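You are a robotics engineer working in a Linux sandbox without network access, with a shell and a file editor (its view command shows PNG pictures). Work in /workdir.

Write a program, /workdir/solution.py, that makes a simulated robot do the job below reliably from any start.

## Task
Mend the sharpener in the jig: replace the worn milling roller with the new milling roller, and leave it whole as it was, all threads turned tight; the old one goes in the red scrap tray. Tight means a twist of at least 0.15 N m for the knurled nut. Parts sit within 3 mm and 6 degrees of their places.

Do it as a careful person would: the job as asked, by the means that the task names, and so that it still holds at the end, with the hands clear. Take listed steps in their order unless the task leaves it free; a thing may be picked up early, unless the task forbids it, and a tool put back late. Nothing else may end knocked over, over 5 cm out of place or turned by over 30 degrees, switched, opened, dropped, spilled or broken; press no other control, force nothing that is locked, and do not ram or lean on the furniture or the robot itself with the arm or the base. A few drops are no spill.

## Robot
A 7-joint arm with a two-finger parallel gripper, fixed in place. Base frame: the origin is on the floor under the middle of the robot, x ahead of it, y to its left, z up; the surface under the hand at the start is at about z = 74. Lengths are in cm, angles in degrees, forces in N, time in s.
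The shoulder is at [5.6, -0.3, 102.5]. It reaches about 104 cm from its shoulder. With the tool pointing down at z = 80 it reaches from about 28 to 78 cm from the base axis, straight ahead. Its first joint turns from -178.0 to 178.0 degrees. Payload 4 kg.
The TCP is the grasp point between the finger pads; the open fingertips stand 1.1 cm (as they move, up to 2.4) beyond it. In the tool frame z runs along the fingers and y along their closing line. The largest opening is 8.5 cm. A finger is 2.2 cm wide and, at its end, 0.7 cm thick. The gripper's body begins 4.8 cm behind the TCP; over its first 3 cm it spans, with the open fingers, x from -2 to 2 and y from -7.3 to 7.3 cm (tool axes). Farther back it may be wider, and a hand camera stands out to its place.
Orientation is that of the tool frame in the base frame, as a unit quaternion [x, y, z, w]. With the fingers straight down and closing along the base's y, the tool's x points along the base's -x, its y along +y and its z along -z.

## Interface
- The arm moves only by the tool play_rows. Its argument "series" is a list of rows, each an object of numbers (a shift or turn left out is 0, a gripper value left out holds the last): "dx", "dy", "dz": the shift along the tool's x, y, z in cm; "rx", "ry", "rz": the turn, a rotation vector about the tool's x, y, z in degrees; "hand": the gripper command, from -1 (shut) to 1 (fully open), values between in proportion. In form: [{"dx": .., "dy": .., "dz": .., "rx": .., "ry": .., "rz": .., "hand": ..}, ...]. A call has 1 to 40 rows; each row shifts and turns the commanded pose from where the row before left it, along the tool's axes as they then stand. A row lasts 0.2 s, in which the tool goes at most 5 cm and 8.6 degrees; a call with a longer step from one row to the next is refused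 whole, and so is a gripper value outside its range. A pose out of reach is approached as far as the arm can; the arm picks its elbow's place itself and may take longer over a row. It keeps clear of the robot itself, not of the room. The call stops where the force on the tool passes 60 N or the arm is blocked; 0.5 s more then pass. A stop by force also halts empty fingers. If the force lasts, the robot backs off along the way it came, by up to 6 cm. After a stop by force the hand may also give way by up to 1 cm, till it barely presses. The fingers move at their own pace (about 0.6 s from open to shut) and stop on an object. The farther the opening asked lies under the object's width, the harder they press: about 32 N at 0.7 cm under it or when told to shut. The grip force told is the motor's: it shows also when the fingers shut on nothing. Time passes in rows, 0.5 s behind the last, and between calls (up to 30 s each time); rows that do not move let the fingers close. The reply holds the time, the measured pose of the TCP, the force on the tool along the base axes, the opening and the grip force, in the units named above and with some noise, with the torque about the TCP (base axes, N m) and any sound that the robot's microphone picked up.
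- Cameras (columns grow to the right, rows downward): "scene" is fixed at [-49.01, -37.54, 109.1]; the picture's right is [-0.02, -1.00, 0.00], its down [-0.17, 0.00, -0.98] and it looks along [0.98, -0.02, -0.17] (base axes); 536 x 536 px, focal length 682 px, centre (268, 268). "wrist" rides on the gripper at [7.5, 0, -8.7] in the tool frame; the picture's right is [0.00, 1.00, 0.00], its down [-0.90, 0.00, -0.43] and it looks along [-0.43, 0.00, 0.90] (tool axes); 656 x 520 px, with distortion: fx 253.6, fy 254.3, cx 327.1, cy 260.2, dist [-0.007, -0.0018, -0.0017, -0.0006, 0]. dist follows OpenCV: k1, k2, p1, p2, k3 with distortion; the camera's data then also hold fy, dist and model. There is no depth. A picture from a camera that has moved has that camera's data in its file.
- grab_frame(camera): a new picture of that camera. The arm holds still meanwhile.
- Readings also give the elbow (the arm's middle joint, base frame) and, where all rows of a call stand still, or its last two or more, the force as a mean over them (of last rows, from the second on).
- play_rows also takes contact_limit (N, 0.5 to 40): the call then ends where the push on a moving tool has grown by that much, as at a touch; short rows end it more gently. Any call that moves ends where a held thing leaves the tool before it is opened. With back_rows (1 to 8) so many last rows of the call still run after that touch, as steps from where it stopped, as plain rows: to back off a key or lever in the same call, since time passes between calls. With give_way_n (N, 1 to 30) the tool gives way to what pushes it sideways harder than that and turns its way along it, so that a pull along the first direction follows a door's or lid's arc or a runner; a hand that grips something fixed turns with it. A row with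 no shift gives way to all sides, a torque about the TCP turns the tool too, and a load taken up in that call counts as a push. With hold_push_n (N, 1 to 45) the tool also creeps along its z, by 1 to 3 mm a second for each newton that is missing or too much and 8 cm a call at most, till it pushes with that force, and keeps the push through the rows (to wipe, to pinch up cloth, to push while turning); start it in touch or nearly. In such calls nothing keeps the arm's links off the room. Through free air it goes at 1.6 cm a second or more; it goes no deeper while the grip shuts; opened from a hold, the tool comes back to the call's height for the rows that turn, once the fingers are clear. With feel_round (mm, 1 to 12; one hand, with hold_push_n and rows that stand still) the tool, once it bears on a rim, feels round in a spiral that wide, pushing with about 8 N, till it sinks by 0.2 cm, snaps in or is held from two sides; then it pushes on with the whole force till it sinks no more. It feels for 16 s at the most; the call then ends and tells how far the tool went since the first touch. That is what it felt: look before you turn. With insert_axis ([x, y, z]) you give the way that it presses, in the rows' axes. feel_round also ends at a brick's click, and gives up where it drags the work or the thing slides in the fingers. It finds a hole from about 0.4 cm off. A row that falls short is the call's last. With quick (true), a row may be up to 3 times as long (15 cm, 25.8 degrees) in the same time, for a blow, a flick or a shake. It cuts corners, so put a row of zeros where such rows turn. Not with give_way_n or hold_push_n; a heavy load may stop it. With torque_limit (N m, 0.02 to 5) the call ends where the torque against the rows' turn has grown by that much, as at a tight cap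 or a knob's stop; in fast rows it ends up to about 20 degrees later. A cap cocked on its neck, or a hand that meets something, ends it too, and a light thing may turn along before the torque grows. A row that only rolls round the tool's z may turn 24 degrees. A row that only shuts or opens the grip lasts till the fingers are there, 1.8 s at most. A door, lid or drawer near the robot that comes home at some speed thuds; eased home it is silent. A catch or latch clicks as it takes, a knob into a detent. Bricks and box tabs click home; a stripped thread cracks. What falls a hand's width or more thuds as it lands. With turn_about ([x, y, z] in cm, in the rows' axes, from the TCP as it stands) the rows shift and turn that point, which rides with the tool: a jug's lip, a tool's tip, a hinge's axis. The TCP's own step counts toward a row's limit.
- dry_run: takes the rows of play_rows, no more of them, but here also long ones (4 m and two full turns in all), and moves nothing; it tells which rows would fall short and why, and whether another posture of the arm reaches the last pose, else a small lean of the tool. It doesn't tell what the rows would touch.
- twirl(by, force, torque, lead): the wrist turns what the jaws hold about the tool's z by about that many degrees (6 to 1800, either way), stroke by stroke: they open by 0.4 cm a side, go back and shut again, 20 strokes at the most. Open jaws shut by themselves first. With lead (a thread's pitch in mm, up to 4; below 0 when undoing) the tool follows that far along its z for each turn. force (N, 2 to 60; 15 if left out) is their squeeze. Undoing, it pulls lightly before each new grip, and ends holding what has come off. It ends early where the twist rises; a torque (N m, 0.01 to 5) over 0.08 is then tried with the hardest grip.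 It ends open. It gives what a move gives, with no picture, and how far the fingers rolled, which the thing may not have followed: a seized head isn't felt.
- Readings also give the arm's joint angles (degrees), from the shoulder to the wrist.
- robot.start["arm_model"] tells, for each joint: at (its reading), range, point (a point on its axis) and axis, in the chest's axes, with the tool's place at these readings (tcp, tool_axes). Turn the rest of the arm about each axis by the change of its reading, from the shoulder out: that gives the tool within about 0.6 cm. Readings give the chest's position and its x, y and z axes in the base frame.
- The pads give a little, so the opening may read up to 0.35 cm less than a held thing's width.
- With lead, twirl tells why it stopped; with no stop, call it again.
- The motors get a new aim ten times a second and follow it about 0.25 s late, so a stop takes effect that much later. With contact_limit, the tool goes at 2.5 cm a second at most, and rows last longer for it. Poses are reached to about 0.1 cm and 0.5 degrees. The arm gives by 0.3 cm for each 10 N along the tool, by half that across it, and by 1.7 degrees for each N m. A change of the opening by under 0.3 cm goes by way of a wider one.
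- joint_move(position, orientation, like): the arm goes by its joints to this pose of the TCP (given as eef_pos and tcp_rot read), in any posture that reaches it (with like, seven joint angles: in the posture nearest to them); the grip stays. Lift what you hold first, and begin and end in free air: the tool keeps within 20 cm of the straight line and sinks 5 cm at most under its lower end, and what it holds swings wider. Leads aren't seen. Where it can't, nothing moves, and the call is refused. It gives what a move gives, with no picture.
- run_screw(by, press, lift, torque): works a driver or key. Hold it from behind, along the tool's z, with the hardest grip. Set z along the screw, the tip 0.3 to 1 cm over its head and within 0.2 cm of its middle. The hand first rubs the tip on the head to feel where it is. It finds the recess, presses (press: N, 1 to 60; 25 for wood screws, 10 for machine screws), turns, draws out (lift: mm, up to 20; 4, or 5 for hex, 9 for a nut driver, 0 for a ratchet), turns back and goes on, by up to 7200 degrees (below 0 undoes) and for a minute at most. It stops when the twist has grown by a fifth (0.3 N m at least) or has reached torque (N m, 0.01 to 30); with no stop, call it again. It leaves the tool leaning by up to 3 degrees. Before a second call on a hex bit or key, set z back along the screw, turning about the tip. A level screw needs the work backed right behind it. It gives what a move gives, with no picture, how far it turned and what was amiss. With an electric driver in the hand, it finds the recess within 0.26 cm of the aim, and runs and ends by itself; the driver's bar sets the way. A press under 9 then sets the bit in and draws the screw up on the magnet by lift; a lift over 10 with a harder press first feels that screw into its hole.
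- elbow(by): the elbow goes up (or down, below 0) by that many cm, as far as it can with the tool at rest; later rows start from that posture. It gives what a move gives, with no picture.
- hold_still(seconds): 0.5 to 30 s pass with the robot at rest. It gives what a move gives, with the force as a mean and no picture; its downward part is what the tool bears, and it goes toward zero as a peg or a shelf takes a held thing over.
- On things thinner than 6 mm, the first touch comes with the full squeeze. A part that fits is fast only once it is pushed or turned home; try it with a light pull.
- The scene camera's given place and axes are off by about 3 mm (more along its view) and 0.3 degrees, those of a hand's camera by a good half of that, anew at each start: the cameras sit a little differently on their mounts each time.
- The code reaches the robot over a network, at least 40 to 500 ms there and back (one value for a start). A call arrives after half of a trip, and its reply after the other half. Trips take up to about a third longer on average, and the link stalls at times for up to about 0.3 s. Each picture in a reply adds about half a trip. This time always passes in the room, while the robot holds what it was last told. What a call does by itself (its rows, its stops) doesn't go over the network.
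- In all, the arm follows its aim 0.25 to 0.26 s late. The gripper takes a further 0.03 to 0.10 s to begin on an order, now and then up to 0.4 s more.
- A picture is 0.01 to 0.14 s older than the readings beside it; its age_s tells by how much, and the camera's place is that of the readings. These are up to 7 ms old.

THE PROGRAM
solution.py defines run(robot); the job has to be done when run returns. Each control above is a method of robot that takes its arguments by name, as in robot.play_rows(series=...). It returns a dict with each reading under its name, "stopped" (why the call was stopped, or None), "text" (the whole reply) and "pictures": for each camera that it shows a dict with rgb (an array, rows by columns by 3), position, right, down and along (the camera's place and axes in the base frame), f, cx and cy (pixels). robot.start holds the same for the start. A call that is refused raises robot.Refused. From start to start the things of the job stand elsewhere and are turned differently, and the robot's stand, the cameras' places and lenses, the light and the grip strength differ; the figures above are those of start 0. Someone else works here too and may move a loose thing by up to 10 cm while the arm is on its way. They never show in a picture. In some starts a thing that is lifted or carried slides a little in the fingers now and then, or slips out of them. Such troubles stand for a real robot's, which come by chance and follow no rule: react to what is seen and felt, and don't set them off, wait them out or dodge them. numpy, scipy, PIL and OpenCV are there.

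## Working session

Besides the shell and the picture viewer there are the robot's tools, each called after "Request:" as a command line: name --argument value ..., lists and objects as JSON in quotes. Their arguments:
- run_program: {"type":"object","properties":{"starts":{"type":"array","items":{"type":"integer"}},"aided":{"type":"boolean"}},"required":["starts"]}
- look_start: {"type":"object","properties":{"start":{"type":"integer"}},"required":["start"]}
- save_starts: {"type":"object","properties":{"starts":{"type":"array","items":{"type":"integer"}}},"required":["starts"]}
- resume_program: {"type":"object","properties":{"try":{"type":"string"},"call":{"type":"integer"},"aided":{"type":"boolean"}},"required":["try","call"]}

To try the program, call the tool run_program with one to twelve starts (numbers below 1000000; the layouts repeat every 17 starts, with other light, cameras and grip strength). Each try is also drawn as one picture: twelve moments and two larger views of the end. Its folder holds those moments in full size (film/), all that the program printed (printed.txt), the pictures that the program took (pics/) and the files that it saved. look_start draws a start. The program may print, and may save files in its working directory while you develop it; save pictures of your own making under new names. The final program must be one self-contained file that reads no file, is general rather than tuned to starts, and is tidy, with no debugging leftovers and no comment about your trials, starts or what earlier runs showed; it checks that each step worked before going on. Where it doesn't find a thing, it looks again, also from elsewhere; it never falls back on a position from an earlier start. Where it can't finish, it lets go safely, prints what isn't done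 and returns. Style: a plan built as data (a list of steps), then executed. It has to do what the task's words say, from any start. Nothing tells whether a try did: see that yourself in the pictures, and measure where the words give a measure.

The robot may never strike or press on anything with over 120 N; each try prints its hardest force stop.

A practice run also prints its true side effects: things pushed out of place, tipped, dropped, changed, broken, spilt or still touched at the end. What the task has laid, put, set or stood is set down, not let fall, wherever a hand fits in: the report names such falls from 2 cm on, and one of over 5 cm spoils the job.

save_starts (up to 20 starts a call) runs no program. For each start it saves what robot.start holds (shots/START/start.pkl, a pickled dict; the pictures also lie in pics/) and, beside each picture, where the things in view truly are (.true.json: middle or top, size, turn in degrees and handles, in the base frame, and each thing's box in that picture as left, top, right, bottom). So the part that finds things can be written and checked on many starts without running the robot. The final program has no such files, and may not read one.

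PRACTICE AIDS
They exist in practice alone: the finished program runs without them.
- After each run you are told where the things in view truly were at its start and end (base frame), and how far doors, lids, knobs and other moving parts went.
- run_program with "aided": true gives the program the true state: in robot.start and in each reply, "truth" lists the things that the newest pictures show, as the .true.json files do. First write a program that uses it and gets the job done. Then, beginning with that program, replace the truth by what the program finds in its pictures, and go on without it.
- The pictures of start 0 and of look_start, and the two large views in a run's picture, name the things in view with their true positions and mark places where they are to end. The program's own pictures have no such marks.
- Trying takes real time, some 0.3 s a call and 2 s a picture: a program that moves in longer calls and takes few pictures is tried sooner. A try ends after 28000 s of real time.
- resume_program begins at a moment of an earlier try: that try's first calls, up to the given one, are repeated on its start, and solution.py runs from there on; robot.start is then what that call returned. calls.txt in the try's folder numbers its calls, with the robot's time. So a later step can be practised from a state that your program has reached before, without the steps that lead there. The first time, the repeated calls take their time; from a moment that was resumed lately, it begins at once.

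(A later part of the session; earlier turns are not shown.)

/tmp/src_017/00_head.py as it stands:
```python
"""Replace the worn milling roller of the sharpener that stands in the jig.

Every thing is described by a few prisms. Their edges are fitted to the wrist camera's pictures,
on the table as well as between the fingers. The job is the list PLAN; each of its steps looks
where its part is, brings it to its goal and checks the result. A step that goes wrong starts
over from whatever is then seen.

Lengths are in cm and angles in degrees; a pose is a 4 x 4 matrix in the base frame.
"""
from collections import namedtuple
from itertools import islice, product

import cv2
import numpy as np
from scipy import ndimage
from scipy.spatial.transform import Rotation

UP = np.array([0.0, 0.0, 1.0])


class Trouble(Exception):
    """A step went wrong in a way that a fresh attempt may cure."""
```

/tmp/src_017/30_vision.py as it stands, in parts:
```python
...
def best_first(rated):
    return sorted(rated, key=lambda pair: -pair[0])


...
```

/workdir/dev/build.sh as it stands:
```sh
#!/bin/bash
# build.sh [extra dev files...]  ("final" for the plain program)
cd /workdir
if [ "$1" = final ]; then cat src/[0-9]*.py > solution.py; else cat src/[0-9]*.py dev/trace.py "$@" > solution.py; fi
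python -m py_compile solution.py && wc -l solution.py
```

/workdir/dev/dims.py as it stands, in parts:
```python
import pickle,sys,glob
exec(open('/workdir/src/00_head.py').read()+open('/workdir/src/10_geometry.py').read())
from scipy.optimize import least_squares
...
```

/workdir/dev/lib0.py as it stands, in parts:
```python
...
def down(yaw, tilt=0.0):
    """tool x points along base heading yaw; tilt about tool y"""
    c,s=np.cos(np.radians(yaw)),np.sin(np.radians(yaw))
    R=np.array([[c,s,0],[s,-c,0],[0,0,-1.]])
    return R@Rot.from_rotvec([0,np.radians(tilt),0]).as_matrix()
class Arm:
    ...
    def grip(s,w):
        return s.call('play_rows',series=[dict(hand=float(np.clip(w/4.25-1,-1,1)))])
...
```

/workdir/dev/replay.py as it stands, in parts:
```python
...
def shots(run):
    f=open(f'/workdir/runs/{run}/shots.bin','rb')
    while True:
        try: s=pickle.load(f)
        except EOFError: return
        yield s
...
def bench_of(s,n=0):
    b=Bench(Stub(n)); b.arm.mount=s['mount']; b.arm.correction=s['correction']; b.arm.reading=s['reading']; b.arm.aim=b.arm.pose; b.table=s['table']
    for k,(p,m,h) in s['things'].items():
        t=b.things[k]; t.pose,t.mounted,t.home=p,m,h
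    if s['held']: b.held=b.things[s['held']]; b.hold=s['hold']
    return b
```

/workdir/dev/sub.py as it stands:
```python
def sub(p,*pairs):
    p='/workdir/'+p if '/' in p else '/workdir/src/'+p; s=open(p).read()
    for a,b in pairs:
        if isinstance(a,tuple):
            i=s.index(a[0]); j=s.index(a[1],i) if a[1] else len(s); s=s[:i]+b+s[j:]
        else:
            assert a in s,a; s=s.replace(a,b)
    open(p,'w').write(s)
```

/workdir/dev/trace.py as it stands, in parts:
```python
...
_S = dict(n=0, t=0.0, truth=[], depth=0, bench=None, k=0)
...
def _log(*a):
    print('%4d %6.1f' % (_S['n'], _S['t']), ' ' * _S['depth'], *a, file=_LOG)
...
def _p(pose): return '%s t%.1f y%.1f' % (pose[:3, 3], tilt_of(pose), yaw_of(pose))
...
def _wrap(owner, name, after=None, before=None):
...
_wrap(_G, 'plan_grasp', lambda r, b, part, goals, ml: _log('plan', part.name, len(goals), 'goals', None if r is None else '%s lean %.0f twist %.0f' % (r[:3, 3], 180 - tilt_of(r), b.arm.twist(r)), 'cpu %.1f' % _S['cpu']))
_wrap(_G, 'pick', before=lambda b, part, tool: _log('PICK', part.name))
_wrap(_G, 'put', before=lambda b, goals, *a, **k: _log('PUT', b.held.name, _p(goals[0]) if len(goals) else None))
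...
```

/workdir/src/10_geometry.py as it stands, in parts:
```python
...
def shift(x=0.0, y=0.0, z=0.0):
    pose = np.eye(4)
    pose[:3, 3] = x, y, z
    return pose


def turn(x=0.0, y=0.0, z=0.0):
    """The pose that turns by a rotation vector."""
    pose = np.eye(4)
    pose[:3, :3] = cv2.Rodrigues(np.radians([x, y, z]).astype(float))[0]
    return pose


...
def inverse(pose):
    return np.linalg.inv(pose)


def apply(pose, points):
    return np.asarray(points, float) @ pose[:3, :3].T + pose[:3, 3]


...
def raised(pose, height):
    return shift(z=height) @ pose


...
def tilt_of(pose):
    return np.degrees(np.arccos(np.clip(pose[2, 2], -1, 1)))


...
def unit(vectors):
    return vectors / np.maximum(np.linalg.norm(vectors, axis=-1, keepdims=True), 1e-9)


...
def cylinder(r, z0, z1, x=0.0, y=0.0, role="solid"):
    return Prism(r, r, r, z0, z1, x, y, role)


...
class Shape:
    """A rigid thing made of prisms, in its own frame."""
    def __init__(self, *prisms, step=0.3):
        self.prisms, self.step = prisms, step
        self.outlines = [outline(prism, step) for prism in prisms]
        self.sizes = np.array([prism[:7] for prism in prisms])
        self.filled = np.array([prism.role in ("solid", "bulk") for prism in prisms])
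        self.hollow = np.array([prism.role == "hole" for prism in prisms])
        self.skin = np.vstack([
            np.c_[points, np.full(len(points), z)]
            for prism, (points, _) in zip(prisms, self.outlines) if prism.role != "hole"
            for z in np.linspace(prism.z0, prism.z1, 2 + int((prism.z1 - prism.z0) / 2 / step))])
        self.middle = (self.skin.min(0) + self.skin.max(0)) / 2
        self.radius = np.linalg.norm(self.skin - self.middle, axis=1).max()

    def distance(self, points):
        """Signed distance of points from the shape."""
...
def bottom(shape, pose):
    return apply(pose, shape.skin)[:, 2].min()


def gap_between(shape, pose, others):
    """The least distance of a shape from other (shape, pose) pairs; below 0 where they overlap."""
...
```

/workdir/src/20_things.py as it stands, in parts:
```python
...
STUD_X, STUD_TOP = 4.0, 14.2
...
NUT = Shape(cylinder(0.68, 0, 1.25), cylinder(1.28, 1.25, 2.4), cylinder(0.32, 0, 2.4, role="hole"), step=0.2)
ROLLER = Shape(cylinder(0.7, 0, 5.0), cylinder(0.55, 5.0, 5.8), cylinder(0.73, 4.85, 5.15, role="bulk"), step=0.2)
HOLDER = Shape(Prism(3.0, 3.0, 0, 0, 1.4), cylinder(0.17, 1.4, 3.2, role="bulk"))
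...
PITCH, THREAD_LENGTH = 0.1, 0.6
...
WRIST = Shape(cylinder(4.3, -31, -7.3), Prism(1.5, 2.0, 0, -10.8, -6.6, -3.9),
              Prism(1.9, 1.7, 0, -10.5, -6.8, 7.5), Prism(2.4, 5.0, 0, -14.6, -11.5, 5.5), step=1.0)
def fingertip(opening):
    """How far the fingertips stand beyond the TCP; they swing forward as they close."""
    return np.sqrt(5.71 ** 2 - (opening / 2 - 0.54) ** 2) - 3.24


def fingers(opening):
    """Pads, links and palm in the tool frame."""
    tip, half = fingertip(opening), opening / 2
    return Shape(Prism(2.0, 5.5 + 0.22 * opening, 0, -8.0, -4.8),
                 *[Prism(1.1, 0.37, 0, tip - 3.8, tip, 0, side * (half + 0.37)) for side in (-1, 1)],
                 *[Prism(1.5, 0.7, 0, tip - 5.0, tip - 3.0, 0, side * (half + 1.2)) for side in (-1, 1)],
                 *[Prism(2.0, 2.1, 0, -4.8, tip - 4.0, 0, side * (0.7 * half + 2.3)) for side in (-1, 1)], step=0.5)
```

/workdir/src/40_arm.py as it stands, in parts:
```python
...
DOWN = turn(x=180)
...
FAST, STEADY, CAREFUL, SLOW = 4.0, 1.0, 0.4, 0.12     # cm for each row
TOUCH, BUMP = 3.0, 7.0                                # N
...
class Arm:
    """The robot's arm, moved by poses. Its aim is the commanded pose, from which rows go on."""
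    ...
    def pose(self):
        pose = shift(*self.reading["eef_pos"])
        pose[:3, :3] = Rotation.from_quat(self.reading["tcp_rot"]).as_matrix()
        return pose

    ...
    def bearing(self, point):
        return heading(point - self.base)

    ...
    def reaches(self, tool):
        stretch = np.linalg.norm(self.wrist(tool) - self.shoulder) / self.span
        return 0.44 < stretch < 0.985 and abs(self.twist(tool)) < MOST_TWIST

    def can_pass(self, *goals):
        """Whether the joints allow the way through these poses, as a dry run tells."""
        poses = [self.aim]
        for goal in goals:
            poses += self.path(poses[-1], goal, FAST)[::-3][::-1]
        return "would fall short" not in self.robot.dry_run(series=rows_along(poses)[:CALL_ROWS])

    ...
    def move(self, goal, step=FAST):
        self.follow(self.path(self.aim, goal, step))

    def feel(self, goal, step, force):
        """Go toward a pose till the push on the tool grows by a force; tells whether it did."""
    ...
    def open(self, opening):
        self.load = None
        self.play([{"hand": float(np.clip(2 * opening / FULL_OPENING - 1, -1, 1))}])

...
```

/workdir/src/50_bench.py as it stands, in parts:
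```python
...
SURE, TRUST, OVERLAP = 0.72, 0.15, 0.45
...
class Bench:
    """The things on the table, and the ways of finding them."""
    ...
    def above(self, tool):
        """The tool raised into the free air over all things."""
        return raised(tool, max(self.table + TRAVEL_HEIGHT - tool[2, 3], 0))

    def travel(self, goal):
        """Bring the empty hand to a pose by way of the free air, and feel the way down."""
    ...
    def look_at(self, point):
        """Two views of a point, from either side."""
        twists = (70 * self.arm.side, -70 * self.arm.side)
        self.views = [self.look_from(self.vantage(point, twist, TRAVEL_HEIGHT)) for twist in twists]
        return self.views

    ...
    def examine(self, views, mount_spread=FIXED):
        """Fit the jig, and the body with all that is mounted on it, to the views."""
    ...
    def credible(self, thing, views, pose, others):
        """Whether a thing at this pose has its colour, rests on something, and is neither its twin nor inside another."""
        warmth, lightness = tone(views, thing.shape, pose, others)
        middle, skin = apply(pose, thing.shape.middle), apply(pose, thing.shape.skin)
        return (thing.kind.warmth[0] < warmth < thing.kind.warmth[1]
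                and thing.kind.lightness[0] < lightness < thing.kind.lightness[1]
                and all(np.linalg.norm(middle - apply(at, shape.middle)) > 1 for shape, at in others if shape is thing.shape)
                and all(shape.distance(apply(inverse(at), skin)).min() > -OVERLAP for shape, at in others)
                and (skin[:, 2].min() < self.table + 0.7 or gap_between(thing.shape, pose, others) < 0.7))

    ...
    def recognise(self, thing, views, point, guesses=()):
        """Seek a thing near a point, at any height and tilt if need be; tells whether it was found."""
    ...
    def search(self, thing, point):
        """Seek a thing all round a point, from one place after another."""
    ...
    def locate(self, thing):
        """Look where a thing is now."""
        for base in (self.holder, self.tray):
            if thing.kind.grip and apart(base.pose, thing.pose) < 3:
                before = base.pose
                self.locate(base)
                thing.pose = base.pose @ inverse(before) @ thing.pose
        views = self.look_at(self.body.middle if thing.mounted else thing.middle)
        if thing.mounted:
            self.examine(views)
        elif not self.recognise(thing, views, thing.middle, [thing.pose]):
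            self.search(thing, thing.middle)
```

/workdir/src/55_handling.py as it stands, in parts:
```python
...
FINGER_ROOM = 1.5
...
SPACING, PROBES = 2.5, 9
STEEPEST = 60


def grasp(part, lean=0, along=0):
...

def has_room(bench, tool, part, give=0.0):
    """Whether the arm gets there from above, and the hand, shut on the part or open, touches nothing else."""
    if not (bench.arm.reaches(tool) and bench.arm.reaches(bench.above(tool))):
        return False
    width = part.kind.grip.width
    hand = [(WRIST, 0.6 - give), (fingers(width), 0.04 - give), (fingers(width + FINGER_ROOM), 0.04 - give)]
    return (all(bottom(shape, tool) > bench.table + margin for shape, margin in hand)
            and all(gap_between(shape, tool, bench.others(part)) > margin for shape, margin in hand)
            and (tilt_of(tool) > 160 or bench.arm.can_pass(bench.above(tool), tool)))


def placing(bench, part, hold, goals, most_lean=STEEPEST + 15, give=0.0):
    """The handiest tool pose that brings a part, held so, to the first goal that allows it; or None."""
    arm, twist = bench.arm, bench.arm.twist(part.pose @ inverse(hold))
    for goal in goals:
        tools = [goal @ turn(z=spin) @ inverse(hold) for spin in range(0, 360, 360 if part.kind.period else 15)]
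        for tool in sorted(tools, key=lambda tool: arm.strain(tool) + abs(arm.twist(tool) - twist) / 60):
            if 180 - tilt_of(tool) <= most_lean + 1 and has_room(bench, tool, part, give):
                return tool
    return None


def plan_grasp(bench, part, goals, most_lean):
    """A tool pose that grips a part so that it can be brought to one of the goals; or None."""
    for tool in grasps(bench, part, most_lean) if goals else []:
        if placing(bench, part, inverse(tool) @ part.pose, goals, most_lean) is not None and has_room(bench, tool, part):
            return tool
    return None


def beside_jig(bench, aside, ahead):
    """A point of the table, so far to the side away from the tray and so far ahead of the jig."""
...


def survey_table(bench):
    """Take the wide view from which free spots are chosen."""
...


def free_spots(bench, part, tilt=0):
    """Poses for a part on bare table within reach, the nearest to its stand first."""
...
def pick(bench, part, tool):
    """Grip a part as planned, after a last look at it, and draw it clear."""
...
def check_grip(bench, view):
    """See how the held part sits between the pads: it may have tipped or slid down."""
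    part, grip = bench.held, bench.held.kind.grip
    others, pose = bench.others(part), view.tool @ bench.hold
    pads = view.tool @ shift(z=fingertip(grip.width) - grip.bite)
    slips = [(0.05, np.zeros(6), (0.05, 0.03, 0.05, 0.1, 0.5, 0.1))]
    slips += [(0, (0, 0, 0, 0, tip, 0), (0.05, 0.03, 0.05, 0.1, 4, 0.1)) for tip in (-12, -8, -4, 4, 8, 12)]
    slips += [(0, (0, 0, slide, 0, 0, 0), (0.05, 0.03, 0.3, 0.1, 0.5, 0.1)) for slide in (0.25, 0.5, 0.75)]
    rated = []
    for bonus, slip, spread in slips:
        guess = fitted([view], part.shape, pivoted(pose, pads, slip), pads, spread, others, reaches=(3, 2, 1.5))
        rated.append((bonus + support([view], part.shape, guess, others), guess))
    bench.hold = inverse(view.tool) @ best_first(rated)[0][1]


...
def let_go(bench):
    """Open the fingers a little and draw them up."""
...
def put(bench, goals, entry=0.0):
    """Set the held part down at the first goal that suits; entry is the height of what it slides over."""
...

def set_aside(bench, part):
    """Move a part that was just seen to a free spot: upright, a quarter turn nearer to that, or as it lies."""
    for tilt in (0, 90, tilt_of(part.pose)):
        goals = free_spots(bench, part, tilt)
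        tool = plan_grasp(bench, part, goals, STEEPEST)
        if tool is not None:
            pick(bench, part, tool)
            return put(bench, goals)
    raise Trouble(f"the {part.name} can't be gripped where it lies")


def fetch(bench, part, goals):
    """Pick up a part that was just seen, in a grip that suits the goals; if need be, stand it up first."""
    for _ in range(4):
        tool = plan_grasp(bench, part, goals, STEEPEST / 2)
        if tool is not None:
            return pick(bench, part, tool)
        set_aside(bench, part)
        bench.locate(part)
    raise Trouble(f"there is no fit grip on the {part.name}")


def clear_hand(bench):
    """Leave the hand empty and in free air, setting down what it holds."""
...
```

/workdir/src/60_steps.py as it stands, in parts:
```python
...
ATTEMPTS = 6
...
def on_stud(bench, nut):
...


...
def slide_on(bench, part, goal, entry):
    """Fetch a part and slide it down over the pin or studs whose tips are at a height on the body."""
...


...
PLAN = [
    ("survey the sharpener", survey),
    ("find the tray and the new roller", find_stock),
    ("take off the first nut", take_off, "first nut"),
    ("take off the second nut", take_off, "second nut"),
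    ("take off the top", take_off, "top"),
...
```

```bash
cd /workdir; cat > /tmp/ed.py <<'EOF'
exec(open('/workdir/dev/sub.py').read())
sub('20_things.py',
('ROLLER = Shape(cylinder(0.7, 0, 5.0), cylinder(0.55, 5.0, 5.8), cylinder(0.73, 4.85, 5.15, role="bulk"), step=0.2)',
 'ROLLER = Shape(cylinder(0.7, 0, 5.0), cylinder(0.55, 5.0, 5.8), cylinder(0.73, 4.85, 5.15, role="bulk"), step=0.2)'))
sub('50_bench.py',
('''is neither its twin nor inside another."""''','''is neither its twin nor a part inside another."""'''),
('''                and all(shape.distance(apply(inverse(at), skin)).min() > -OVERLAP for shape, at in others)
''','''                and all(shape.distance(apply(inverse(at), skin)).min() > -OVERLAP for shape, at in others if thing.kind.grip)
'''),
(('        views = self.look_at(self.body.middle if thing.mounted',None),'''        if thing.mounted:
            return self.examine(self.look_at(self.body.middle))
        for _ in range(2):
            point = thing.middle
            if not self.recognise(thing, self.look_at(point), point, [thing.pose]):
                return self.search(thing, point)
            if np.linalg.norm((thing.middle - point)[:2]) < 2.5:
                return
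'''),
('"""Look where a thing is now."""','"""Look where a thing is now; if it has moved, look again at its new place."""'))
sub('55_handling.py',
('STEEPEST = 60\n','STEEPEST = 60\nDRAG = 6.0\n'),
(('def has_room(','def placing('),'''def hand_fits(bench, tool, openings, others, give=0.0):
    """Whether the arm gets to a pose from above, and the hand, at these openings, touches none of the others."""
    if not (bench.arm.reaches(tool) and bench.arm.reaches(bench.above(tool))):
        return False
    hand = [(fingers(opening), 0.04 - give) for opening in openings] + [(WRIST, 0.6 - give)]
    return (all(bottom(shape, tool) > bench.table + margin for shape, margin in hand)
            and all(gap_between(shape, tool, others) > margin for shape, margin in hand)
            and (tilt_of(tool) > 160 or bench.arm.can_pass(bench.above(tool), tool)))


def has_room(bench, tool, part, give=0.0):
    """Whether the hand fits round a part, both shut on it and open."""
    width = part.kind.grip.width
    return hand_fits(bench, tool, (width, width + FINGER_ROOM), bench.others(part), give)


'''),
('for slide in (0.25, 0.5, 0.75)]','for slide in (-0.5, -0.25, 0.25, 0.5, 0.75)]'),
('it may have tipped or slid down."""','it may have tipped or slid."""'),
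(('def set_aside(','def fetch('),'''def drags(bench, part):
    """Ways to drag a part clear of the other things and toward its stand, with poses of the shut hand behind it."""
    others, wish, floor = bench.others(part), beside_jig(bench, *part.stand), bottom(part.shape, part.pose)
    least, facing, rated = min(gap_between(part.shape, part.pose, others), 0.3) - 0.15, bench.arm.bearing(part.middle), []
    for angle in range(0, 360, 30) if floor < bench.table + 1 else []:
        way = turn(z=angle)[:3, 0]
        gaps = [gap_between(part.shape, shift(*far * way) @ part.pose, others) for far in np.linspace(1, DRAG, 6)]
        if min(gaps) > least:
            rated.append((min(gaps[-1], 3) - 0.5 * np.linalg.norm(part.middle + DRAG * way - wish), way))
    for (_, way), lean, behind, twist in product(best_first(rated), (0, 15, 30), np.arange(0, part.shape.radius + 2.5, 0.5),
                                                 (135, -135, 90, -90, 45, -45)):
        tool = turn(z=facing) @ turn(y=-lean) @ turn(z=twist) @ DOWN @ shift(z=-fingertip(0))
        tool = shift(*(part.middle - behind * way)[:2], floor + 0.3 - bottom(SHUT, tool)) @ tool
        yield tool, shift(*(DRAG + 1) * way) @ tool


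def drag(bench, part):
    """Drag a part that can't be gripped a little way into the open."""
    for start, end in drags(bench, part):
        if hand_fits(bench, start, [0], bench.others(), -0.2) and hand_fits(bench, end, [0], bench.others(part)):
            bench.travel(bench.above(start))
            bench.arm.open(0)
            bench.travel(start)
            bench.arm.feel(end, CAREFUL, BUMP)
            part.pose = shift(*(bench.arm.pose - start)[:2, 3] * DRAG / (DRAG + 1)) @ part.pose
            bench.arm.move(shift(*0.5 * unit((start - end)[:3, 3])) @ bench.arm.aim, CAREFUL)
            return let_go(bench)
    raise Trouble(f"the {part.name} can't be got at where it lies")


def set_aside(bench, part):
    """Move a part that was just seen to a free spot: upright, a quarter turn nearer to that, or as it lies."""
    for tilt in (0, 90, tilt_of(part.pose)):
        goals = free_spots(bench, part, tilt)
        tool = plan_grasp(bench, part, goals, STEEPEST)
        if tool is not None:
            pick(bench, part, tool)
            return put(bench, goals)
    drag(bench, part)


'''),
('bottom(SHUT, tool)','bottom(fingers(0), tool)'))
sub('00_head.py',('from itertools import','from functools import lru_cache\nfrom itertools import'))
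sub('20_things.py',('def fingers(opening):','@lru_cache(maxsize=32)\ndef fingers(opening):'))
sub('dev/trace.py',("_wrap(_G, 'pick',","_wrap(_G, 'drag', lambda r, b, part: _log('DRAGGED', part.name, _p(part.pose), 'cpu %.1f' % _S['cpu']), lambda b, part: _log('DRAG', part.name, _p(part.pose)))\n_wrap(_G, 'pick',"))
EOF
python /tmp/ed.py && dev/build.sh
cat > /tmp/t.py <<'EOF'
exec(open('/workdir/dev/replay.py').read())
s=[x for x in shots('019_start16') if x['n']>400][0]; b=bench_of(s,16); ring=b.things['ring gear']
print(ring.pose[:3,3], b.arm.base, b.arm.span, b.arm.hand_length)
t0=time.time()
for k,(a,e) in enumerate(drags(b,ring)):
    if hand_fits(b,a,[0],b.others(),-0.2) and hand_fits(b,e,[0],b.others(ring)):
        print(k,a[:3,3],e[:3,3],180-tilt_of(a),b.arm.twist(a),time.time()-t0); break
EOF
python /tmp/t.py
```

```text
1570 solution.py
[ 59.15 -51.13  73.98] [ 6.    0.02 89.65] 73.52659171797114 30.960005624357184
152 [ 60.95 -54.59  76.83] [ 57.45 -48.53  76.83] 14.999999999999972 91.02938062561316 0.2056417465209961
```

```bash
cd /workdir; python - <<'EOF'
exec(open('/workdir/dev/sub.py').read())
sub('10_geometry.py',
('''        self.sizes = np.array([prism[:7] for prism in prisms])
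''','''        self.sizes = np.array([(prism._replace(z1=99) if prism.role == "hole" else prism)[:7] for prism in prisms])
'''))
EOF
python /tmp/t.py
cat > dev/stress.py <<'EOF'


# ---- stress: let go of the part somewhere along some carries; skip the running down of the nuts
_RNG = np.random.default_rng()
_DROP = dict(on=False, count=0)
_follow, _carry = Arm.follow, Bench.carry
def _carry2(b, goal):
    name = b.held.name
    chance = DROP_CHANCE * (0.5 if _DROP.get(name, 0) >= 1 else 1) * (0 if _DROP.get(name, 0) >= 2 else 1)
    _DROP['on'] = _RNG.random() < chance
    if _DROP['on']: _DROP[name] = _DROP.get(name, 0) + 1
    _carry(b, goal)
def _follow2(arm, poses, **limits):
    if not _DROP['on']: return _follow(arm, poses, **limits)
    _DROP['on'] = False; b = _S['bench']
    lengths = np.cumsum([np.linalg.norm((p - q)[:3, 3]) * (1 if p[2, 3] > b.table + 8 else 0.3) for p, q in zip(poses, poses[1:])])
    k = 1 + int(np.searchsorted(lengths, _RNG.random() * lengths[-1]))
    _follow(arm, poses[:k + 1], **limits)
    at = inverse(b.jig.pose) @ arm.pose @ b.hold
    _log('DROP', b.held.name, 'at', at[:3, 3]); print('DROP', b.held.name, at[:3, 3].round())
    width = arm.opening; arm.open(width + 0.7); arm.open(width - 1)
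    raise Trouble('dropped')
Bench.carry, Arm.follow = _carry2, _follow2
def _screw_on(bench, name):
    nut = bench.things[name]
    survey_table(bench); bench.locate(bench.body); bench.locate(nut)
    if not on_stud(bench, nut):
        slide_on(bench, nut, raised(nut.home, THREAD_LENGTH), STUD_TOP)
        if not on_stud(bench, nut): raise Trouble(f"the {name} isn't on its stud")
PLAN[:] = [(s[0], _screw_on, *s[2:]) if s[1] is screw_on else s for s in PLAN]
_perform = perform
def perform(bench, label, action, *arguments):
    for _ in range(ATTEMPTS + 2):
        try:
            _log('=====', label); clear_hand(bench); action(bench, *arguments); return True
        except (Trouble, bench.arm.robot.Refused) as trouble:
            if str(trouble) != 'dropped': print(f"{label}: {trouble}")
            if 'nowhere' in str(trouble) and _DROP.get('lost'): return False
            _DROP['lost'] = 'nowhere' in str(trouble)
    return False
DROP_CHANCE = 0.45
EOF
dev/build.sh dev/stress.py
```

```text
[ 59.15 -51.13  73.98] [ 6.    0.02 89.65] 73.52659171797114 30.960005624357184
96 [ 58.7  -50.69  76.93] [ 55.2  -44.63  76.93] 14.999999999999972 135.0 0.06657028198242188
1611 solution.py
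```

Request:
run_program --starts '[1,3,4,5,6,7,10,11,13,14,15,16]' --aided true

```text
start 1: the program ran to its end; ended at 796 s after 413 calls; force stops 0; side effects: sm nut1 is still touched; picture: runs/020_start1/film.png
truly, at the start (base frame, cm): new milling roller middle [23.8, -54.3, 78.3], turned -102.0 degrees; ring gear middle [43.1, -41.7, 85.3], turned -135.0 degrees; sharpener top middle [43.1, -41.7, 87.0], turned -135.0 degrees; knurled nut middle [46.0, -38.9, 88.3], turned -135.0 degrees; knurled nut middle [40.3, -44.5, 88.3], turned -135.0 degrees; worn milling roller middle [42.4, -40.9, 83.6], turned -135.0 degrees; red scrap tray top [33.2, -60.1, 74.4], turned -135.0 degrees; sharpener body middle [43.1, -41.7, 81.5], turned -135.0 degrees
truly, at the end (base frame, cm): new milling roller middle [23.8, -54.3, 78.3], turned -102.0 degrees; ring gear middle [43.0, -41.8, 85.3], turned -135.0 degrees; sharpener top middle [43.0, -41.8, 87.0], turned -135.0 degrees; knurled nut middle [55.7, -17.7, 75.2], turned 28.0 degrees; knurled nut middle [61.6, -23.3, 82.1], turned 11.0 degrees; worn milling roller middle [42.3, -41.0, 83.6], turned -135.0 degrees; sharpener body middle [43.1, -41.7, 81.5], turned -135.0 degrees; leaflet middle [72.5, -56.3, 87.3], turned -147.0 degrees; pointed pencil middle [97.4, -14.2, 77.5], turned 135.0 degrees; pointed pencil middle [99.9, -12.2, 77.4], turned -45.0 degrees; blunt pencil middle [101.8, -9.6, 77.5], turned -45.0 degrees
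DROP second nut [-10.  -1.  12.]
take off the second nut: the second nut doesn't stay on the table
take off the second nut: row 7 steps farther than a row can; nothing moved
take off the second nut: the arm fell short of its way
take off the second nut: row 5 steps farther than a row can; nothing moved
take off the second nut: the arm fell short of its way
take off the second nut: row 5 steps farther than a row can; nothing moved
take off the second nut: the arm fell short of its way
clear the hand: row 5 steps farther than a row can; nothing moved
clear the hand: the arm fell short of its way
clear the hand: row 6 steps farther than a row can; nothing moved
clear the hand: the arm fell short of its way
clear the hand: row 7 steps farther than a row can; nothing moved
clear the hand: the arm fell short of its way
clear the hand: row 7 steps farther than a row can; nothing moved
clear the hand: the arm fell short of its way
Not done: take off the second nut; take off the top; take off the ring gear; find the worn roller; put the worn roller in the tray; put in the new roller; put on the ring gear; put on the top; screw on the second nut; screw on the first nut; see that the worn roller is still in the tray

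start 3: the program ran to its end; ended at 1499 s after 828 calls; force stops 0; side effects: sm roller is still touched; picture: runs/020_start3/film.png
truly, at the start (base frame, cm): new milling roller middle [11.3, -47.1, 78.3], turned -135.0 degrees; ring gear middle [32.5, -45.2, 85.3], turned -135.0 degrees; sharpener top middle [32.5, -45.2, 87.0], turned -135.0 degrees; knurled nut middle [35.4, -42.4, 88.3], turned -135.0 degrees; knurled nut middle [29.7, -48.1, 88.3], turned -135.0 degrees; worn milling roller middle [31.8, -44.5, 83.6], turned -135.0 degrees; red scrap tray top [22.6, -63.6, 74.4], turned -135.0 degrees; sharpener body middle [32.5, -45.2, 81.5], turned -135.0 degrees; roller holder middle [11.3, -47.1, 75.6], turned -135.0 degrees
truly, at the end (base frame, cm): new milling roller middle [23.1, -39.0, 83.4], turned -162.0 degrees; ring gear middle [45.2, -18.3, 74.4], turned -135.0 degrees; sharpener top middle [32.5, -22.6, 75.3], turned -135.0 degrees; knurled nut middle [37.8, -37.1, 75.2], turned 28.0 degrees; knurled nut middle [49.4, -25.3, 75.2], turned 33.0 degrees; worn milling roller middle [22.7, -63.5, 77.3], turned -149.0 degrees; red scrap tray top [22.6, -63.6, 74.4], turned -135.0 degrees; sharpener body middle [32.5, -45.3, 81.5], turned -135.0 degrees; roller holder middle [11.3, -47.1, 75.6], turned -135.0 degrees; scrap tray middle [22.6, -63.6, 75.4], turned -135.0 degrees; leaflet middle [56.1, -52.0, 87.3], turned -135.0 degrees
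DROP first nut [-9. -2. 14.]
take off the top: the part slipped out of the fingers
DROP top [-11.  -7.   8.]
DROP new roller [ 7. -7.  4.]
DROP new roller [ 6. -5. 11.]
put in the new roller: the new roller is no longer where it was
put in the new roller: the part slipped out of the fingers
put in the new roller: the part slipped out of the fingers
put in the new roller: there is no fit grip on the new roller
put in the new roller: the new roller can't be set down as it is held
put in the new roller: the new roller can't be set down as it is held
clear the hand: the new roller can't be set down as it is held
clear the hand: the new roller can't be set down as it is held
clear the hand: the new roller can't be set down as it is held
clear the hand: the new roller can't be set down as it is held
clear the hand: the new roller can't be set down as it is held
clear the hand: the new roller can't be set down as it is held
clear the hand: the new roller can't be set down as it is held
clear the hand: the new roller can't be set down as it is held
Not done: put in the new roller; put on the ring gear; put on the top; screw on the second nut; screw on the first nut; see that the worn roller is still in the tray

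start 4: the program ran to its end; ended at 1318 s after 573 calls; force stops 0; side effects: none; picture: runs/020_start4/film.png
truly, at the start (base frame, cm): new milling roller middle [22.7, -56.8, 78.3], turned -100.0 degrees; ring gear middle [39.6, -52.3, 85.3], turned -135.0 degrees; sharpener top middle [39.6, -52.3, 87.0], turned -135.0 degrees; knurled nut middle [42.4, -49.5, 88.3], turned -135.0 degrees; knurled nut middle [36.8, -55.1, 88.3], turned -135.0 degrees; worn milling roller middle [38.8, -51.5, 83.6], turned -135.0 degrees; red scrap tray top [29.7, -70.7, 74.4], turned -135.0 degrees
truly, at the end (base frame, cm): new milling roller middle [38.9, -51.5, 83.6], turned -77.0 degrees; ring gear middle [39.6, -52.3, 85.3], turned -135.0 degrees; sharpener top middle [39.6, -52.3, 87.0], turned -135.0 degrees; knurled nut middle [42.4, -49.5, 88.9], turned 10.0 degrees; knurled nut middle [36.8, -55.1, 88.9], turned -29.0 degrees; worn milling roller middle [31.5, -67.6, 77.3], turned -123.0 degrees; red scrap tray top [29.7, -70.7, 74.4], turned -135.0 degrees; sharpener body middle [39.6, -52.3, 81.5], turned -135.0 degrees; scrap tray middle [29.7, -70.7, 75.4], turned -135.0 degrees; roller holder middle [22.7, -56.7, 75.6], turned -100.0 degrees; leaflet middle [61.5, -57.5, 87.3], turned -131.0 degrees
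DROP second nut [-13.  -1.   3.]
DROP ring gear [-6. -0. 15.]
DROP worn roller [17.  5.  4.]
put on the top: the part slipped out of the fingers
DROP top [-10.  -6.  13.]
screw on the second nut: the part slipped out of the fingers
The sharpener is mended.

start 5: the program ran to its end; ended at 1371 s after 561 calls; force stops 0; side effects: none; picture: runs/020_start5/film.png
truly, at the start (base frame, cm): new milling roller middle [27.7, -49.2, 78.3], turned -126.0 degrees; ring gear middle [43.1, -41.7, 85.3], turned -135.0 degrees; sharpener top middle [43.1, -41.7, 87.0], turned -135.0 degrees; knurled nut middle [46.0, -38.9, 88.3], turned -135.0 degrees; knurled nut middle [40.3, -44.5, 88.3], turned -135.0 degrees; worn milling roller middle [42.4, -40.9, 83.6], turned -135.0 degrees; red scrap tray top [33.2, -60.1, 74.4], turned -135.0 degrees; sharpener body middle [43.1, -41.7, 81.5], turned -135.0 degrees
truly, at the end (base frame, cm): new milling roller middle [42.3, -40.9, 83.6], turned -109.0 degrees; ring gear middle [43.1, -41.6, 85.3], turned -135.0 degrees; sharpener top middle [43.1, -41.6, 87.0], turned -135.0 degrees; knurled nut middle [45.9, -38.8, 88.9], turned 10.0 degrees; knurled nut middle [40.3, -44.5, 88.9], turned 33.0 degrees; worn milling roller middle [33.2, -60.1, 77.3], turned -150.0 degrees; red scrap tray top [33.2, -60.1, 74.4], turned -135.0 degrees; scrap tray middle [33.2, -60.1, 75.4], turned -135.0 degrees; roller holder middle [27.6, -49.3, 75.6], turned -126.0 degrees; sharpener body middle [43.1, -41.7, 81.5], turned -135.0 degrees; leaflet middle [70.3, -59.0, 87.3], turned -122.0 degrees
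DROP first nut [-10.  -2.  11.]
DROP second nut [-14.  -1.   6.]
DROP top [-11.  -7.   6.]
take off the ring gear: the part slipped out of the fingers
DROP ring gear [-4. -0. 16.]
put on the top: the part slipped out of the fingers
The sharpener is mended.

start 6: the program ran to its end; ended at 1316 s after 759 calls; force stops 0; side effects: none; picture: runs/020_start6/film.png
truly, at the start (base frame, cm): new milling roller middle [32.2, -56.9, 78.3], turned -170.0 degrees; ring gear middle [50.2, -48.8, 85.3], turned -135.0 degrees; sharpener top middle [50.2, -48.8, 87.0], turned -135.0 degrees; knurled nut middle [53.0, -46.0, 88.3], turned -135.0 degrees; knurled nut middle [47.4, -51.6, 88.3], turned -135.0 degrees; worn milling roller middle [49.4, -48.0, 83.6], turned -135.0 degrees; red scrap tray top [40.3, -67.2, 74.4], turned -135.0 degrees
truly, at the end (base frame, cm): new milling roller middle [49.4, -48.0, 83.6], turned -92.0 degrees; ring gear middle [50.2, -48.8, 85.3], turned -134.0 degrees; sharpener top middle [50.1, -48.8, 87.0], turned -134.0 degrees; knurled nut middle [53.0, -45.9, 88.9], turned -50.0 degrees; knurled nut middle [47.4, -51.7, 88.9], turned 10.0 degrees; worn milling roller middle [40.3, -67.1, 77.3], turned -143.0 degrees; red scrap tray top [40.3, -67.2, 74.4], turned -135.0 degrees; roller holder middle [32.3, -56.9, 75.6], turned -170.0 degrees; scrap tray middle [40.3, -67.2, 75.4], turned -135.0 degrees; sharpener body middle [50.2, -48.8, 81.5], turned -134.0 degrees; leaflet middle [70.1, -77.1, 87.3], turned -141.0 degrees
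DROP first nut [-12.  -3.   5.]
DROP top [-16. -10.   3.]
DROP ring gear [-13.   0.  12.]
DROP new roller [10. -5.  5.]
DROP new roller [ 3. -2. 15.]
DROP ring gear [-2. -9. 12.]
The sharpener is mended.

start 7: the program ran to its end; ended at 1814 s after 702 calls; force stops 0; side effects: none; picture: runs/020_start7/film.png
truly, at the start (base frame, cm): new milling roller middle [31.2, -59.5, 78.3], turned -104.0 degrees; ring gear middle [50.2, -48.8, 85.3], turned -135.0 degrees; sharpener top middle [50.2, -48.8, 87.0], turned -135.0 degrees; knurled nut middle [53.0, -46.0, 88.3], turned -135.0 degrees; knurled nut middle [47.4, -51.6, 88.3], turned -135.0 degrees; worn milling roller middle [49.4, -48.0, 83.6], turned -135.0 degrees; red scrap tray top [40.3, -67.2, 74.4], turned -135.0 degrees; sharpener body middle [50.2, -48.8, 81.5], turned -135.0 degrees; roller holder middle [31.2, -59.5, 75.6], turned -104.0 degrees
truly, at the end (base frame, cm): new milling roller middle [49.5, -48.0, 83.6], turned -61.0 degrees; ring gear middle [50.3, -48.8, 85.3], turned -135.0 degrees; sharpener top middle [50.3, -48.8, 87.0], turned -135.0 degrees; knurled nut middle [53.1, -45.9, 88.9], turned 90.0 degrees; knurled nut middle [47.4, -51.6, 88.9], turned 20.0 degrees; worn milling roller middle [40.4, -67.1, 77.3], turned -117.0 degrees; red scrap tray top [40.3, -67.2, 74.4], turned -135.0 degrees; scrap tray middle [40.3, -67.2, 75.4], turned -135.0 degrees; roller holder middle [31.3, -59.5, 75.6], turned -104.0 degrees; sharpener body middle [50.3, -48.8, 81.5], turned -135.0 degrees; leaflet middle [66.7, -74.2, 87.3], turned -142.0 degrees
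DROP first nut [-11.  -3.  10.]
take off the first nut: the fingers didn't close on the part
take off the first nut: the part slipped out of the fingers
DROP ring gear [-12.   0.  12.]
put the worn roller in the tray: the part slipped out of the fingers
DROP worn roller [ 2. -1. 16.]
DROP new roller [ 9. -3. 11.]
DROP top [-4. -3. 15.]
The sharpener is mended.

start 10: the program ran to its end; ended at 575 s after 363 calls; force stops 0; side effects: none; picture: runs/020_start10/film.png
truly, at the start (base frame, cm): new milling roller middle [29.0, -43.1, 78.3], turned -112.0 degrees; ring gear middle [43.1, -48.8, 85.3], turned -135.0 degrees; sharpener top middle [43.1, -48.8, 87.0], turned -135.0 degrees; knurled nut middle [46.0, -46.0, 88.3], turned -135.0 degrees; knurled nut middle [40.3, -51.6, 88.3], turned -135.0 degrees; worn milling roller middle [42.4, -48.0, 83.6], turned -135.0 degrees; red scrap tray top [33.2, -67.2, 74.4], turned -135.0 degrees; sharpener body middle [43.1, -48.8, 81.5], turned -135.0 degrees; roller holder middle [29.0, -43.1, 75.6], turned -112.0 degrees
truly, at the end (base frame, cm): new milling roller middle [29.0, -43.1, 78.3], turned -112.0 degrees; ring gear middle [43.2, -48.8, 85.3], turned -135.0 degrees; sharpener top middle [43.2, -48.8, 87.0], turned -135.0 degrees; knurled nut middle [57.2, -23.3, 75.2], turned 32.0 degrees; knurled nut middle [40.4, -51.6, 88.3], turned -135.0 degrees; worn milling roller middle [42.4, -48.0, 83.6], turned -135.0 degrees; sharpener body middle [43.2, -48.8, 81.5], turned -135.0 degrees; roller holder middle [29.0, -43.1, 75.6], turned -112.0 degrees
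DROP first nut [-6. -1. 16.]
DROP first nut [-25.  -8.   6.]
take off the first nut: the arm fell short of its way
take off the first nut: the arm fell short of its way
take off the first nut: the arm fell short of its way
take off the first nut: the arm fell short of its way
take off the first nut: the arm fell short of its way
take off the first nut: the arm fell short of its way
Not done: take off the first nut; take off the second nut; take off the top; take off the ring gear; find the worn roller; put the worn roller in the tray; put in the new roller; put on the ring gear; put on the top; screw on the second nut; screw on the first nut; see that the worn roller is still in the tray

start 11: the program ran to its end; ended at 1194 s after 1942 calls; force stops 0; side effects: none; picture: runs/020_start11/film.png
truly, at the start (base frame, cm): new milling roller middle [25.2, -47.2, 78.3], turned -106.0 degrees; ring gear middle [39.6, -45.3, 85.3], turned -135.0 degrees; sharpener top middle [39.6, -45.3, 87.0], turned -135.0 degrees; knurled nut middle [42.4, -42.4, 88.3], turned -135.0 degrees; knurled nut middle [36.8, -48.1, 88.3], turned -135.0 degrees; worn milling roller middle [38.8, -44.5, 83.6], turned -135.0 degrees; red scrap tray top [29.7, -63.6, 74.4], turned -135.0 degrees; sharpener body middle [39.6, -45.3, 81.5], turned -135.0 degrees; roller holder middle [25.2, -47.2, 75.6], turned -106.0 degrees
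truly, at the end (base frame, cm): new milling roller middle [38.0, -47.0, 82.7], turned 71.0 degrees; ring gear middle [50.8, -33.9, 74.4], turned -135.0 degrees; sharpener top middle [43.7, -26.9, 75.3], turned -135.0 degrees; knurled nut middle [52.1, -21.1, 75.2], turned 37.0 degrees; knurled nut middle [56.5, -25.3, 75.2], turned 33.0 degrees; worn milling roller middle [29.8, -63.6, 77.3], turned -154.0 degrees; red scrap tray top [29.7, -63.6, 74.4], turned -135.0 degrees; sharpener body middle [39.7, -45.3, 81.5], turned -135.0 degrees; roller holder middle [25.3, -47.3, 75.6], turned -106.0 degrees; scrap tray middle [29.7, -63.6, 75.4], turned -135.0 degrees; leaflet middle [67.4, -58.8, 87.3], turned -137.0 degrees
DROP second nut [-3. -1. 16.]
DROP new roller [ 1. -2. 12.]
put in the new roller: the new roller can't be got at where it lies
put in the new roller: the new roller can't be got at where it lies
put in the new roller: the new roller can't be got at where it lies
put in the new roller: the new roller can't be got at where it lies
put in the new roller: the new roller can't be got at where it lies
put in the new roller: the new roller can't be got at where it lies
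put in the new roller: the new roller can't be got at where it lies
Not done: put in the new roller; put on the ring gear; put on the top; screw on the second nut; screw on the first nut; see that the worn roller is still in the tray

start 13: the program ran to its end; ended at 1007 s after 4128 calls; force stops 0; side effects: none; picture: runs/020_start13/film.png
truly, at the start (base frame, cm): new milling roller middle [31.8, -53.4, 78.3], turned -125.0 degrees; ring gear middle [46.7, -52.3, 85.3], turned -135.0 degrees; sharpener top middle [46.7, -52.3, 87.0], turned -135.0 degrees; knurled nut middle [49.5, -49.5, 88.3], turned -135.0 degrees; knurled nut middle [43.8, -55.2, 88.3], turned -135.0 degrees; worn milling roller middle [45.9, -51.5, 83.6], turned -135.0 degrees; red scrap tray top [36.8, -70.7, 74.4], turned -135.0 degrees; sharpener body middle [46.7, -52.3, 81.5], turned -135.0 degrees
truly, at the end (base frame, cm): new milling roller middle [31.8, -53.4, 78.3], turned -125.0 degrees; ring gear middle [46.7, -52.4, 85.3], turned -135.0 degrees; sharpener top middle [46.7, -52.4, 87.0], turned -135.0 degrees; knurled nut middle [59.2, -28.0, 75.2], turned 37.0 degrees; knurled nut middle [76.2, -29.4, 75.2], turned -96.0 degrees; worn milling roller middle [45.9, -51.6, 83.6], turned -135.0 degrees; red scrap tray top [36.8, -70.7, 74.4], turned -135.0 degrees; sharpener body middle [46.6, -52.4, 81.5], turned -135.0 degrees; roller holder middle [31.8, -53.4, 75.6], turned -125.0 degrees; scrap tray middle [36.8, -70.7, 75.4], turned -135.0 degrees; leaflet middle [66.8, -74.9, 87.3], turned -134.0 degrees
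DROP first nut [-4.  0. 16.]
DROP second nut [-7. -1. 16.]
take off the second nut: the second nut can't be got at where it lies
take off the second nut: the second nut can't be got at where it lies
take off the second nut: the second nut can't be got at where it lies
take off the second nut: the second nut can't be got at where it lies
take off the second nut: the second nut can't be got at where it lies
take off the second nut: the second nut can't be got at where it lies
take off the second nut: the second nut can't be got at where it lies
Not done: take off the second nut; take off the top; take off the ring gear; find the worn roller; put the worn roller in the tray; put in the new roller; put on the ring gear; put on the top; screw on the second nut; screw on the first nut; see that the worn roller is still in the tray

start 14: the program ran to its end; ended at 1179 s after 517 calls; force stops 0; side effects: none; picture: runs/020_start14/film.png
truly, at the start (base frame, cm): new milling roller middle [34.8, -36.4, 78.3], turned -160.0 degrees; ring gear middle [50.2, -41.7, 85.3], turned -135.0 degrees; sharpener top middle [50.2, -41.7, 87.0], turned -135.0 degrees; knurled nut middle [53.0, -38.9, 88.3], turned -135.0 degrees; knurled nut middle [47.4, -44.5, 88.3], turned -135.0 degrees; worn milling roller middle [49.4, -40.9, 83.6], turned -135.0 degrees; red scrap tray top [40.3, -60.1, 74.4], turned -135.0 degrees; roller holder middle [34.8, -36.4, 75.6], turned -160.0 degrees; sharpener body middle [50.2, -41.7, 81.5], turned -135.0 degrees
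truly, at the end (base frame, cm): new milling roller middle [49.4, -40.9, 83.6], turned -142.0 degrees; ring gear middle [50.2, -41.7, 85.3], turned -135.0 degrees; sharpener top middle [50.2, -41.7, 87.0], turned -135.0 degrees; knurled nut middle [53.0, -38.8, 88.9], turned 6.0 degrees; knurled nut middle [47.4, -44.5, 88.9], turned 12.0 degrees; worn milling roller middle [40.3, -60.1, 77.3], turned -143.0 degrees; red scrap tray top [40.3, -60.1, 74.4], turned -135.0 degrees; scrap tray middle [40.3, -60.1, 75.4], turned -135.0 degrees; sharpener body middle [50.2, -41.7, 81.5], turned -135.0 degrees; roller holder middle [34.8, -36.3, 75.6], turned -160.0 degrees; leaflet middle [79.3, -58.3, 87.3], turned -143.0 degrees
DROP first nut [-12.  -3.   6.]
screw on the second nut: the second nut is no longer where it was
The sharpener is mended.

start 15: the program ran to its end; ended at 1258 s after 724 calls; force stops 0; side effects: sm roller is still touched; picture: runs/020_start15/film.png
truly, at the start (base frame, cm): new milling roller middle [19.5, -54.9, 78.3], turned -146.0 degrees; ring gear middle [36.1, -55.9, 85.3], turned -135.0 degrees; sharpener top middle [36.1, -55.9, 87.0], turned -135.0 degrees; knurled nut middle [38.9, -53.0, 88.3], turned -135.0 degrees; knurled nut middle [33.2, -58.7, 88.3], turned -135.0 degrees; worn milling roller middle [35.3, -55.1, 83.6], turned -135.0 degrees; red scrap tray top [26.2, -74.2, 74.4], turned -135.0 degrees
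truly, at the end (base frame, cm): new milling roller middle [11.9, -62.9, 84.6], turned -22.0 degrees; ring gear middle [47.3, -44.6, 74.4], turned -135.0 degrees; sharpener top middle [40.3, -37.4, 75.3], turned -135.0 degrees; knurled nut middle [48.6, -31.6, 75.2], turned 32.0 degrees; knurled nut middle [53.0, -36.0, 75.2], turned -98.0 degrees; worn milling roller middle [25.9, -74.5, 77.3], turned -94.0 degrees; red scrap tray top [26.2, -74.2, 74.4], turned -135.0 degrees; roller holder middle [19.5, -54.9, 75.6], turned -146.0 degrees; scrap tray middle [26.2, -74.2, 75.4], turned -135.0 degrees; sharpener body middle [36.1, -55.8, 81.5], turned -135.0 degrees
DROP second nut [-5. -1. 16.]
DROP second nut [-27.  -2.   3.]
take off the second nut: the part slipped out of the fingers
put the worn roller in the tray: the part slipped out of the fingers
DROP worn roller [20.  6.  2.]
DROP new roller [ 4. -6. 11.]
put in the new roller: there is no fit grip on the new roller
put in the new roller: the new roller can't be set down as it is held
put in the new roller: the new roller can't be set down as it is held
put in the new roller: the new roller can't be set down as it is held
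put in the new roller: the new roller can't be set down as it is held
put in the new roller: the new roller can't be set down as it is held
put in the new roller: the new roller can't be set down as it is held
clear the hand: the new roller can't be set down as it is held
clear the hand: the new roller can't be set down as it is held
clear the hand: the new roller can't be set down as it is held
clear the hand: the new roller can't be set down as it is held
clear the hand: the new roller can't be set down as it is held
clear the hand: the new roller can't be set down as it is held
clear the hand: the new roller can't be set down as it is held
clear the hand: the new roller can't be set down as it is held
Not done: put in the new roller; put on the ring gear; put on the top; screw on the second nut; screw on the first nut; see that the worn roller is still in the tray

start 16: the program ran to its end; ended at 1497 s after 3476 calls; force stops 0; side effects: none; picture: runs/020_start16/film.png
truly, at the start (base frame, cm): new milling roller middle [23.5, -54.7, 78.3], turned -129.0 degrees; ring gear middle [43.1, -55.9, 85.3], turned -135.0 degrees; sharpener top middle [43.1, -55.9, 87.0], turned -135.0 degrees; knurled nut middle [46.0, -53.0, 88.3], turned -135.0 degrees; knurled nut middle [40.3, -58.7, 88.3], turned -135.0 degrees; worn milling roller middle [42.4, -55.1, 83.6], turned -135.0 degrees; red scrap tray top [33.2, -74.2, 74.4], turned -135.0 degrees
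truly, at the end (base frame, cm): new milling roller middle [42.3, -55.0, 83.6], turned -100.0 degrees; ring gear middle [43.1, -55.7, 85.3], turned -135.0 degrees; sharpener top middle [43.2, -55.7, 87.0], turned -135.0 degrees; knurled nut middle [35.7, -47.3, 75.2], turned -174.0 degrees; knurled nut middle [40.3, -58.6, 88.9], turned 9.0 degrees; worn milling roller middle [33.4, -74.6, 77.3], turned 159.0 degrees; red scrap tray top [33.2, -74.2, 74.4], turned -135.0 degrees; sharpener body middle [43.1, -55.8, 81.5], turned -135.0 degrees; leaflet middle [51.7, -79.0, 87.3], turned -135.0 degrees; roller holder middle [23.5, -54.7, 75.6], turned -129.0 degrees; scrap tray middle [33.2, -74.2, 75.4], turned -135.0 degrees
DROP second nut [-11.  -1.  10.]
DROP ring gear [-13.   0.   6.]
DROP ring gear [-14.   0.   5.]
DROP second nut [ 2. -0. 16.]
DROP first nut [-12.  -3.   6.]
screw on the first nut: the first nut can't be got at where it lies
screw on the first nut: the first nut can't be got at where it lies
screw on the first nut: the first nut can't be got at where it lies
screw on the first nut: the first nut can't be got at where it lies
screw on the first nut: the first nut can't be got at where it lies
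screw on the first nut: the first nut can't be got at where it lies
screw on the first nut: the first nut can't be got at where it lies
Not done: screw on the first nut; see that the worn roller is still in the tray
```

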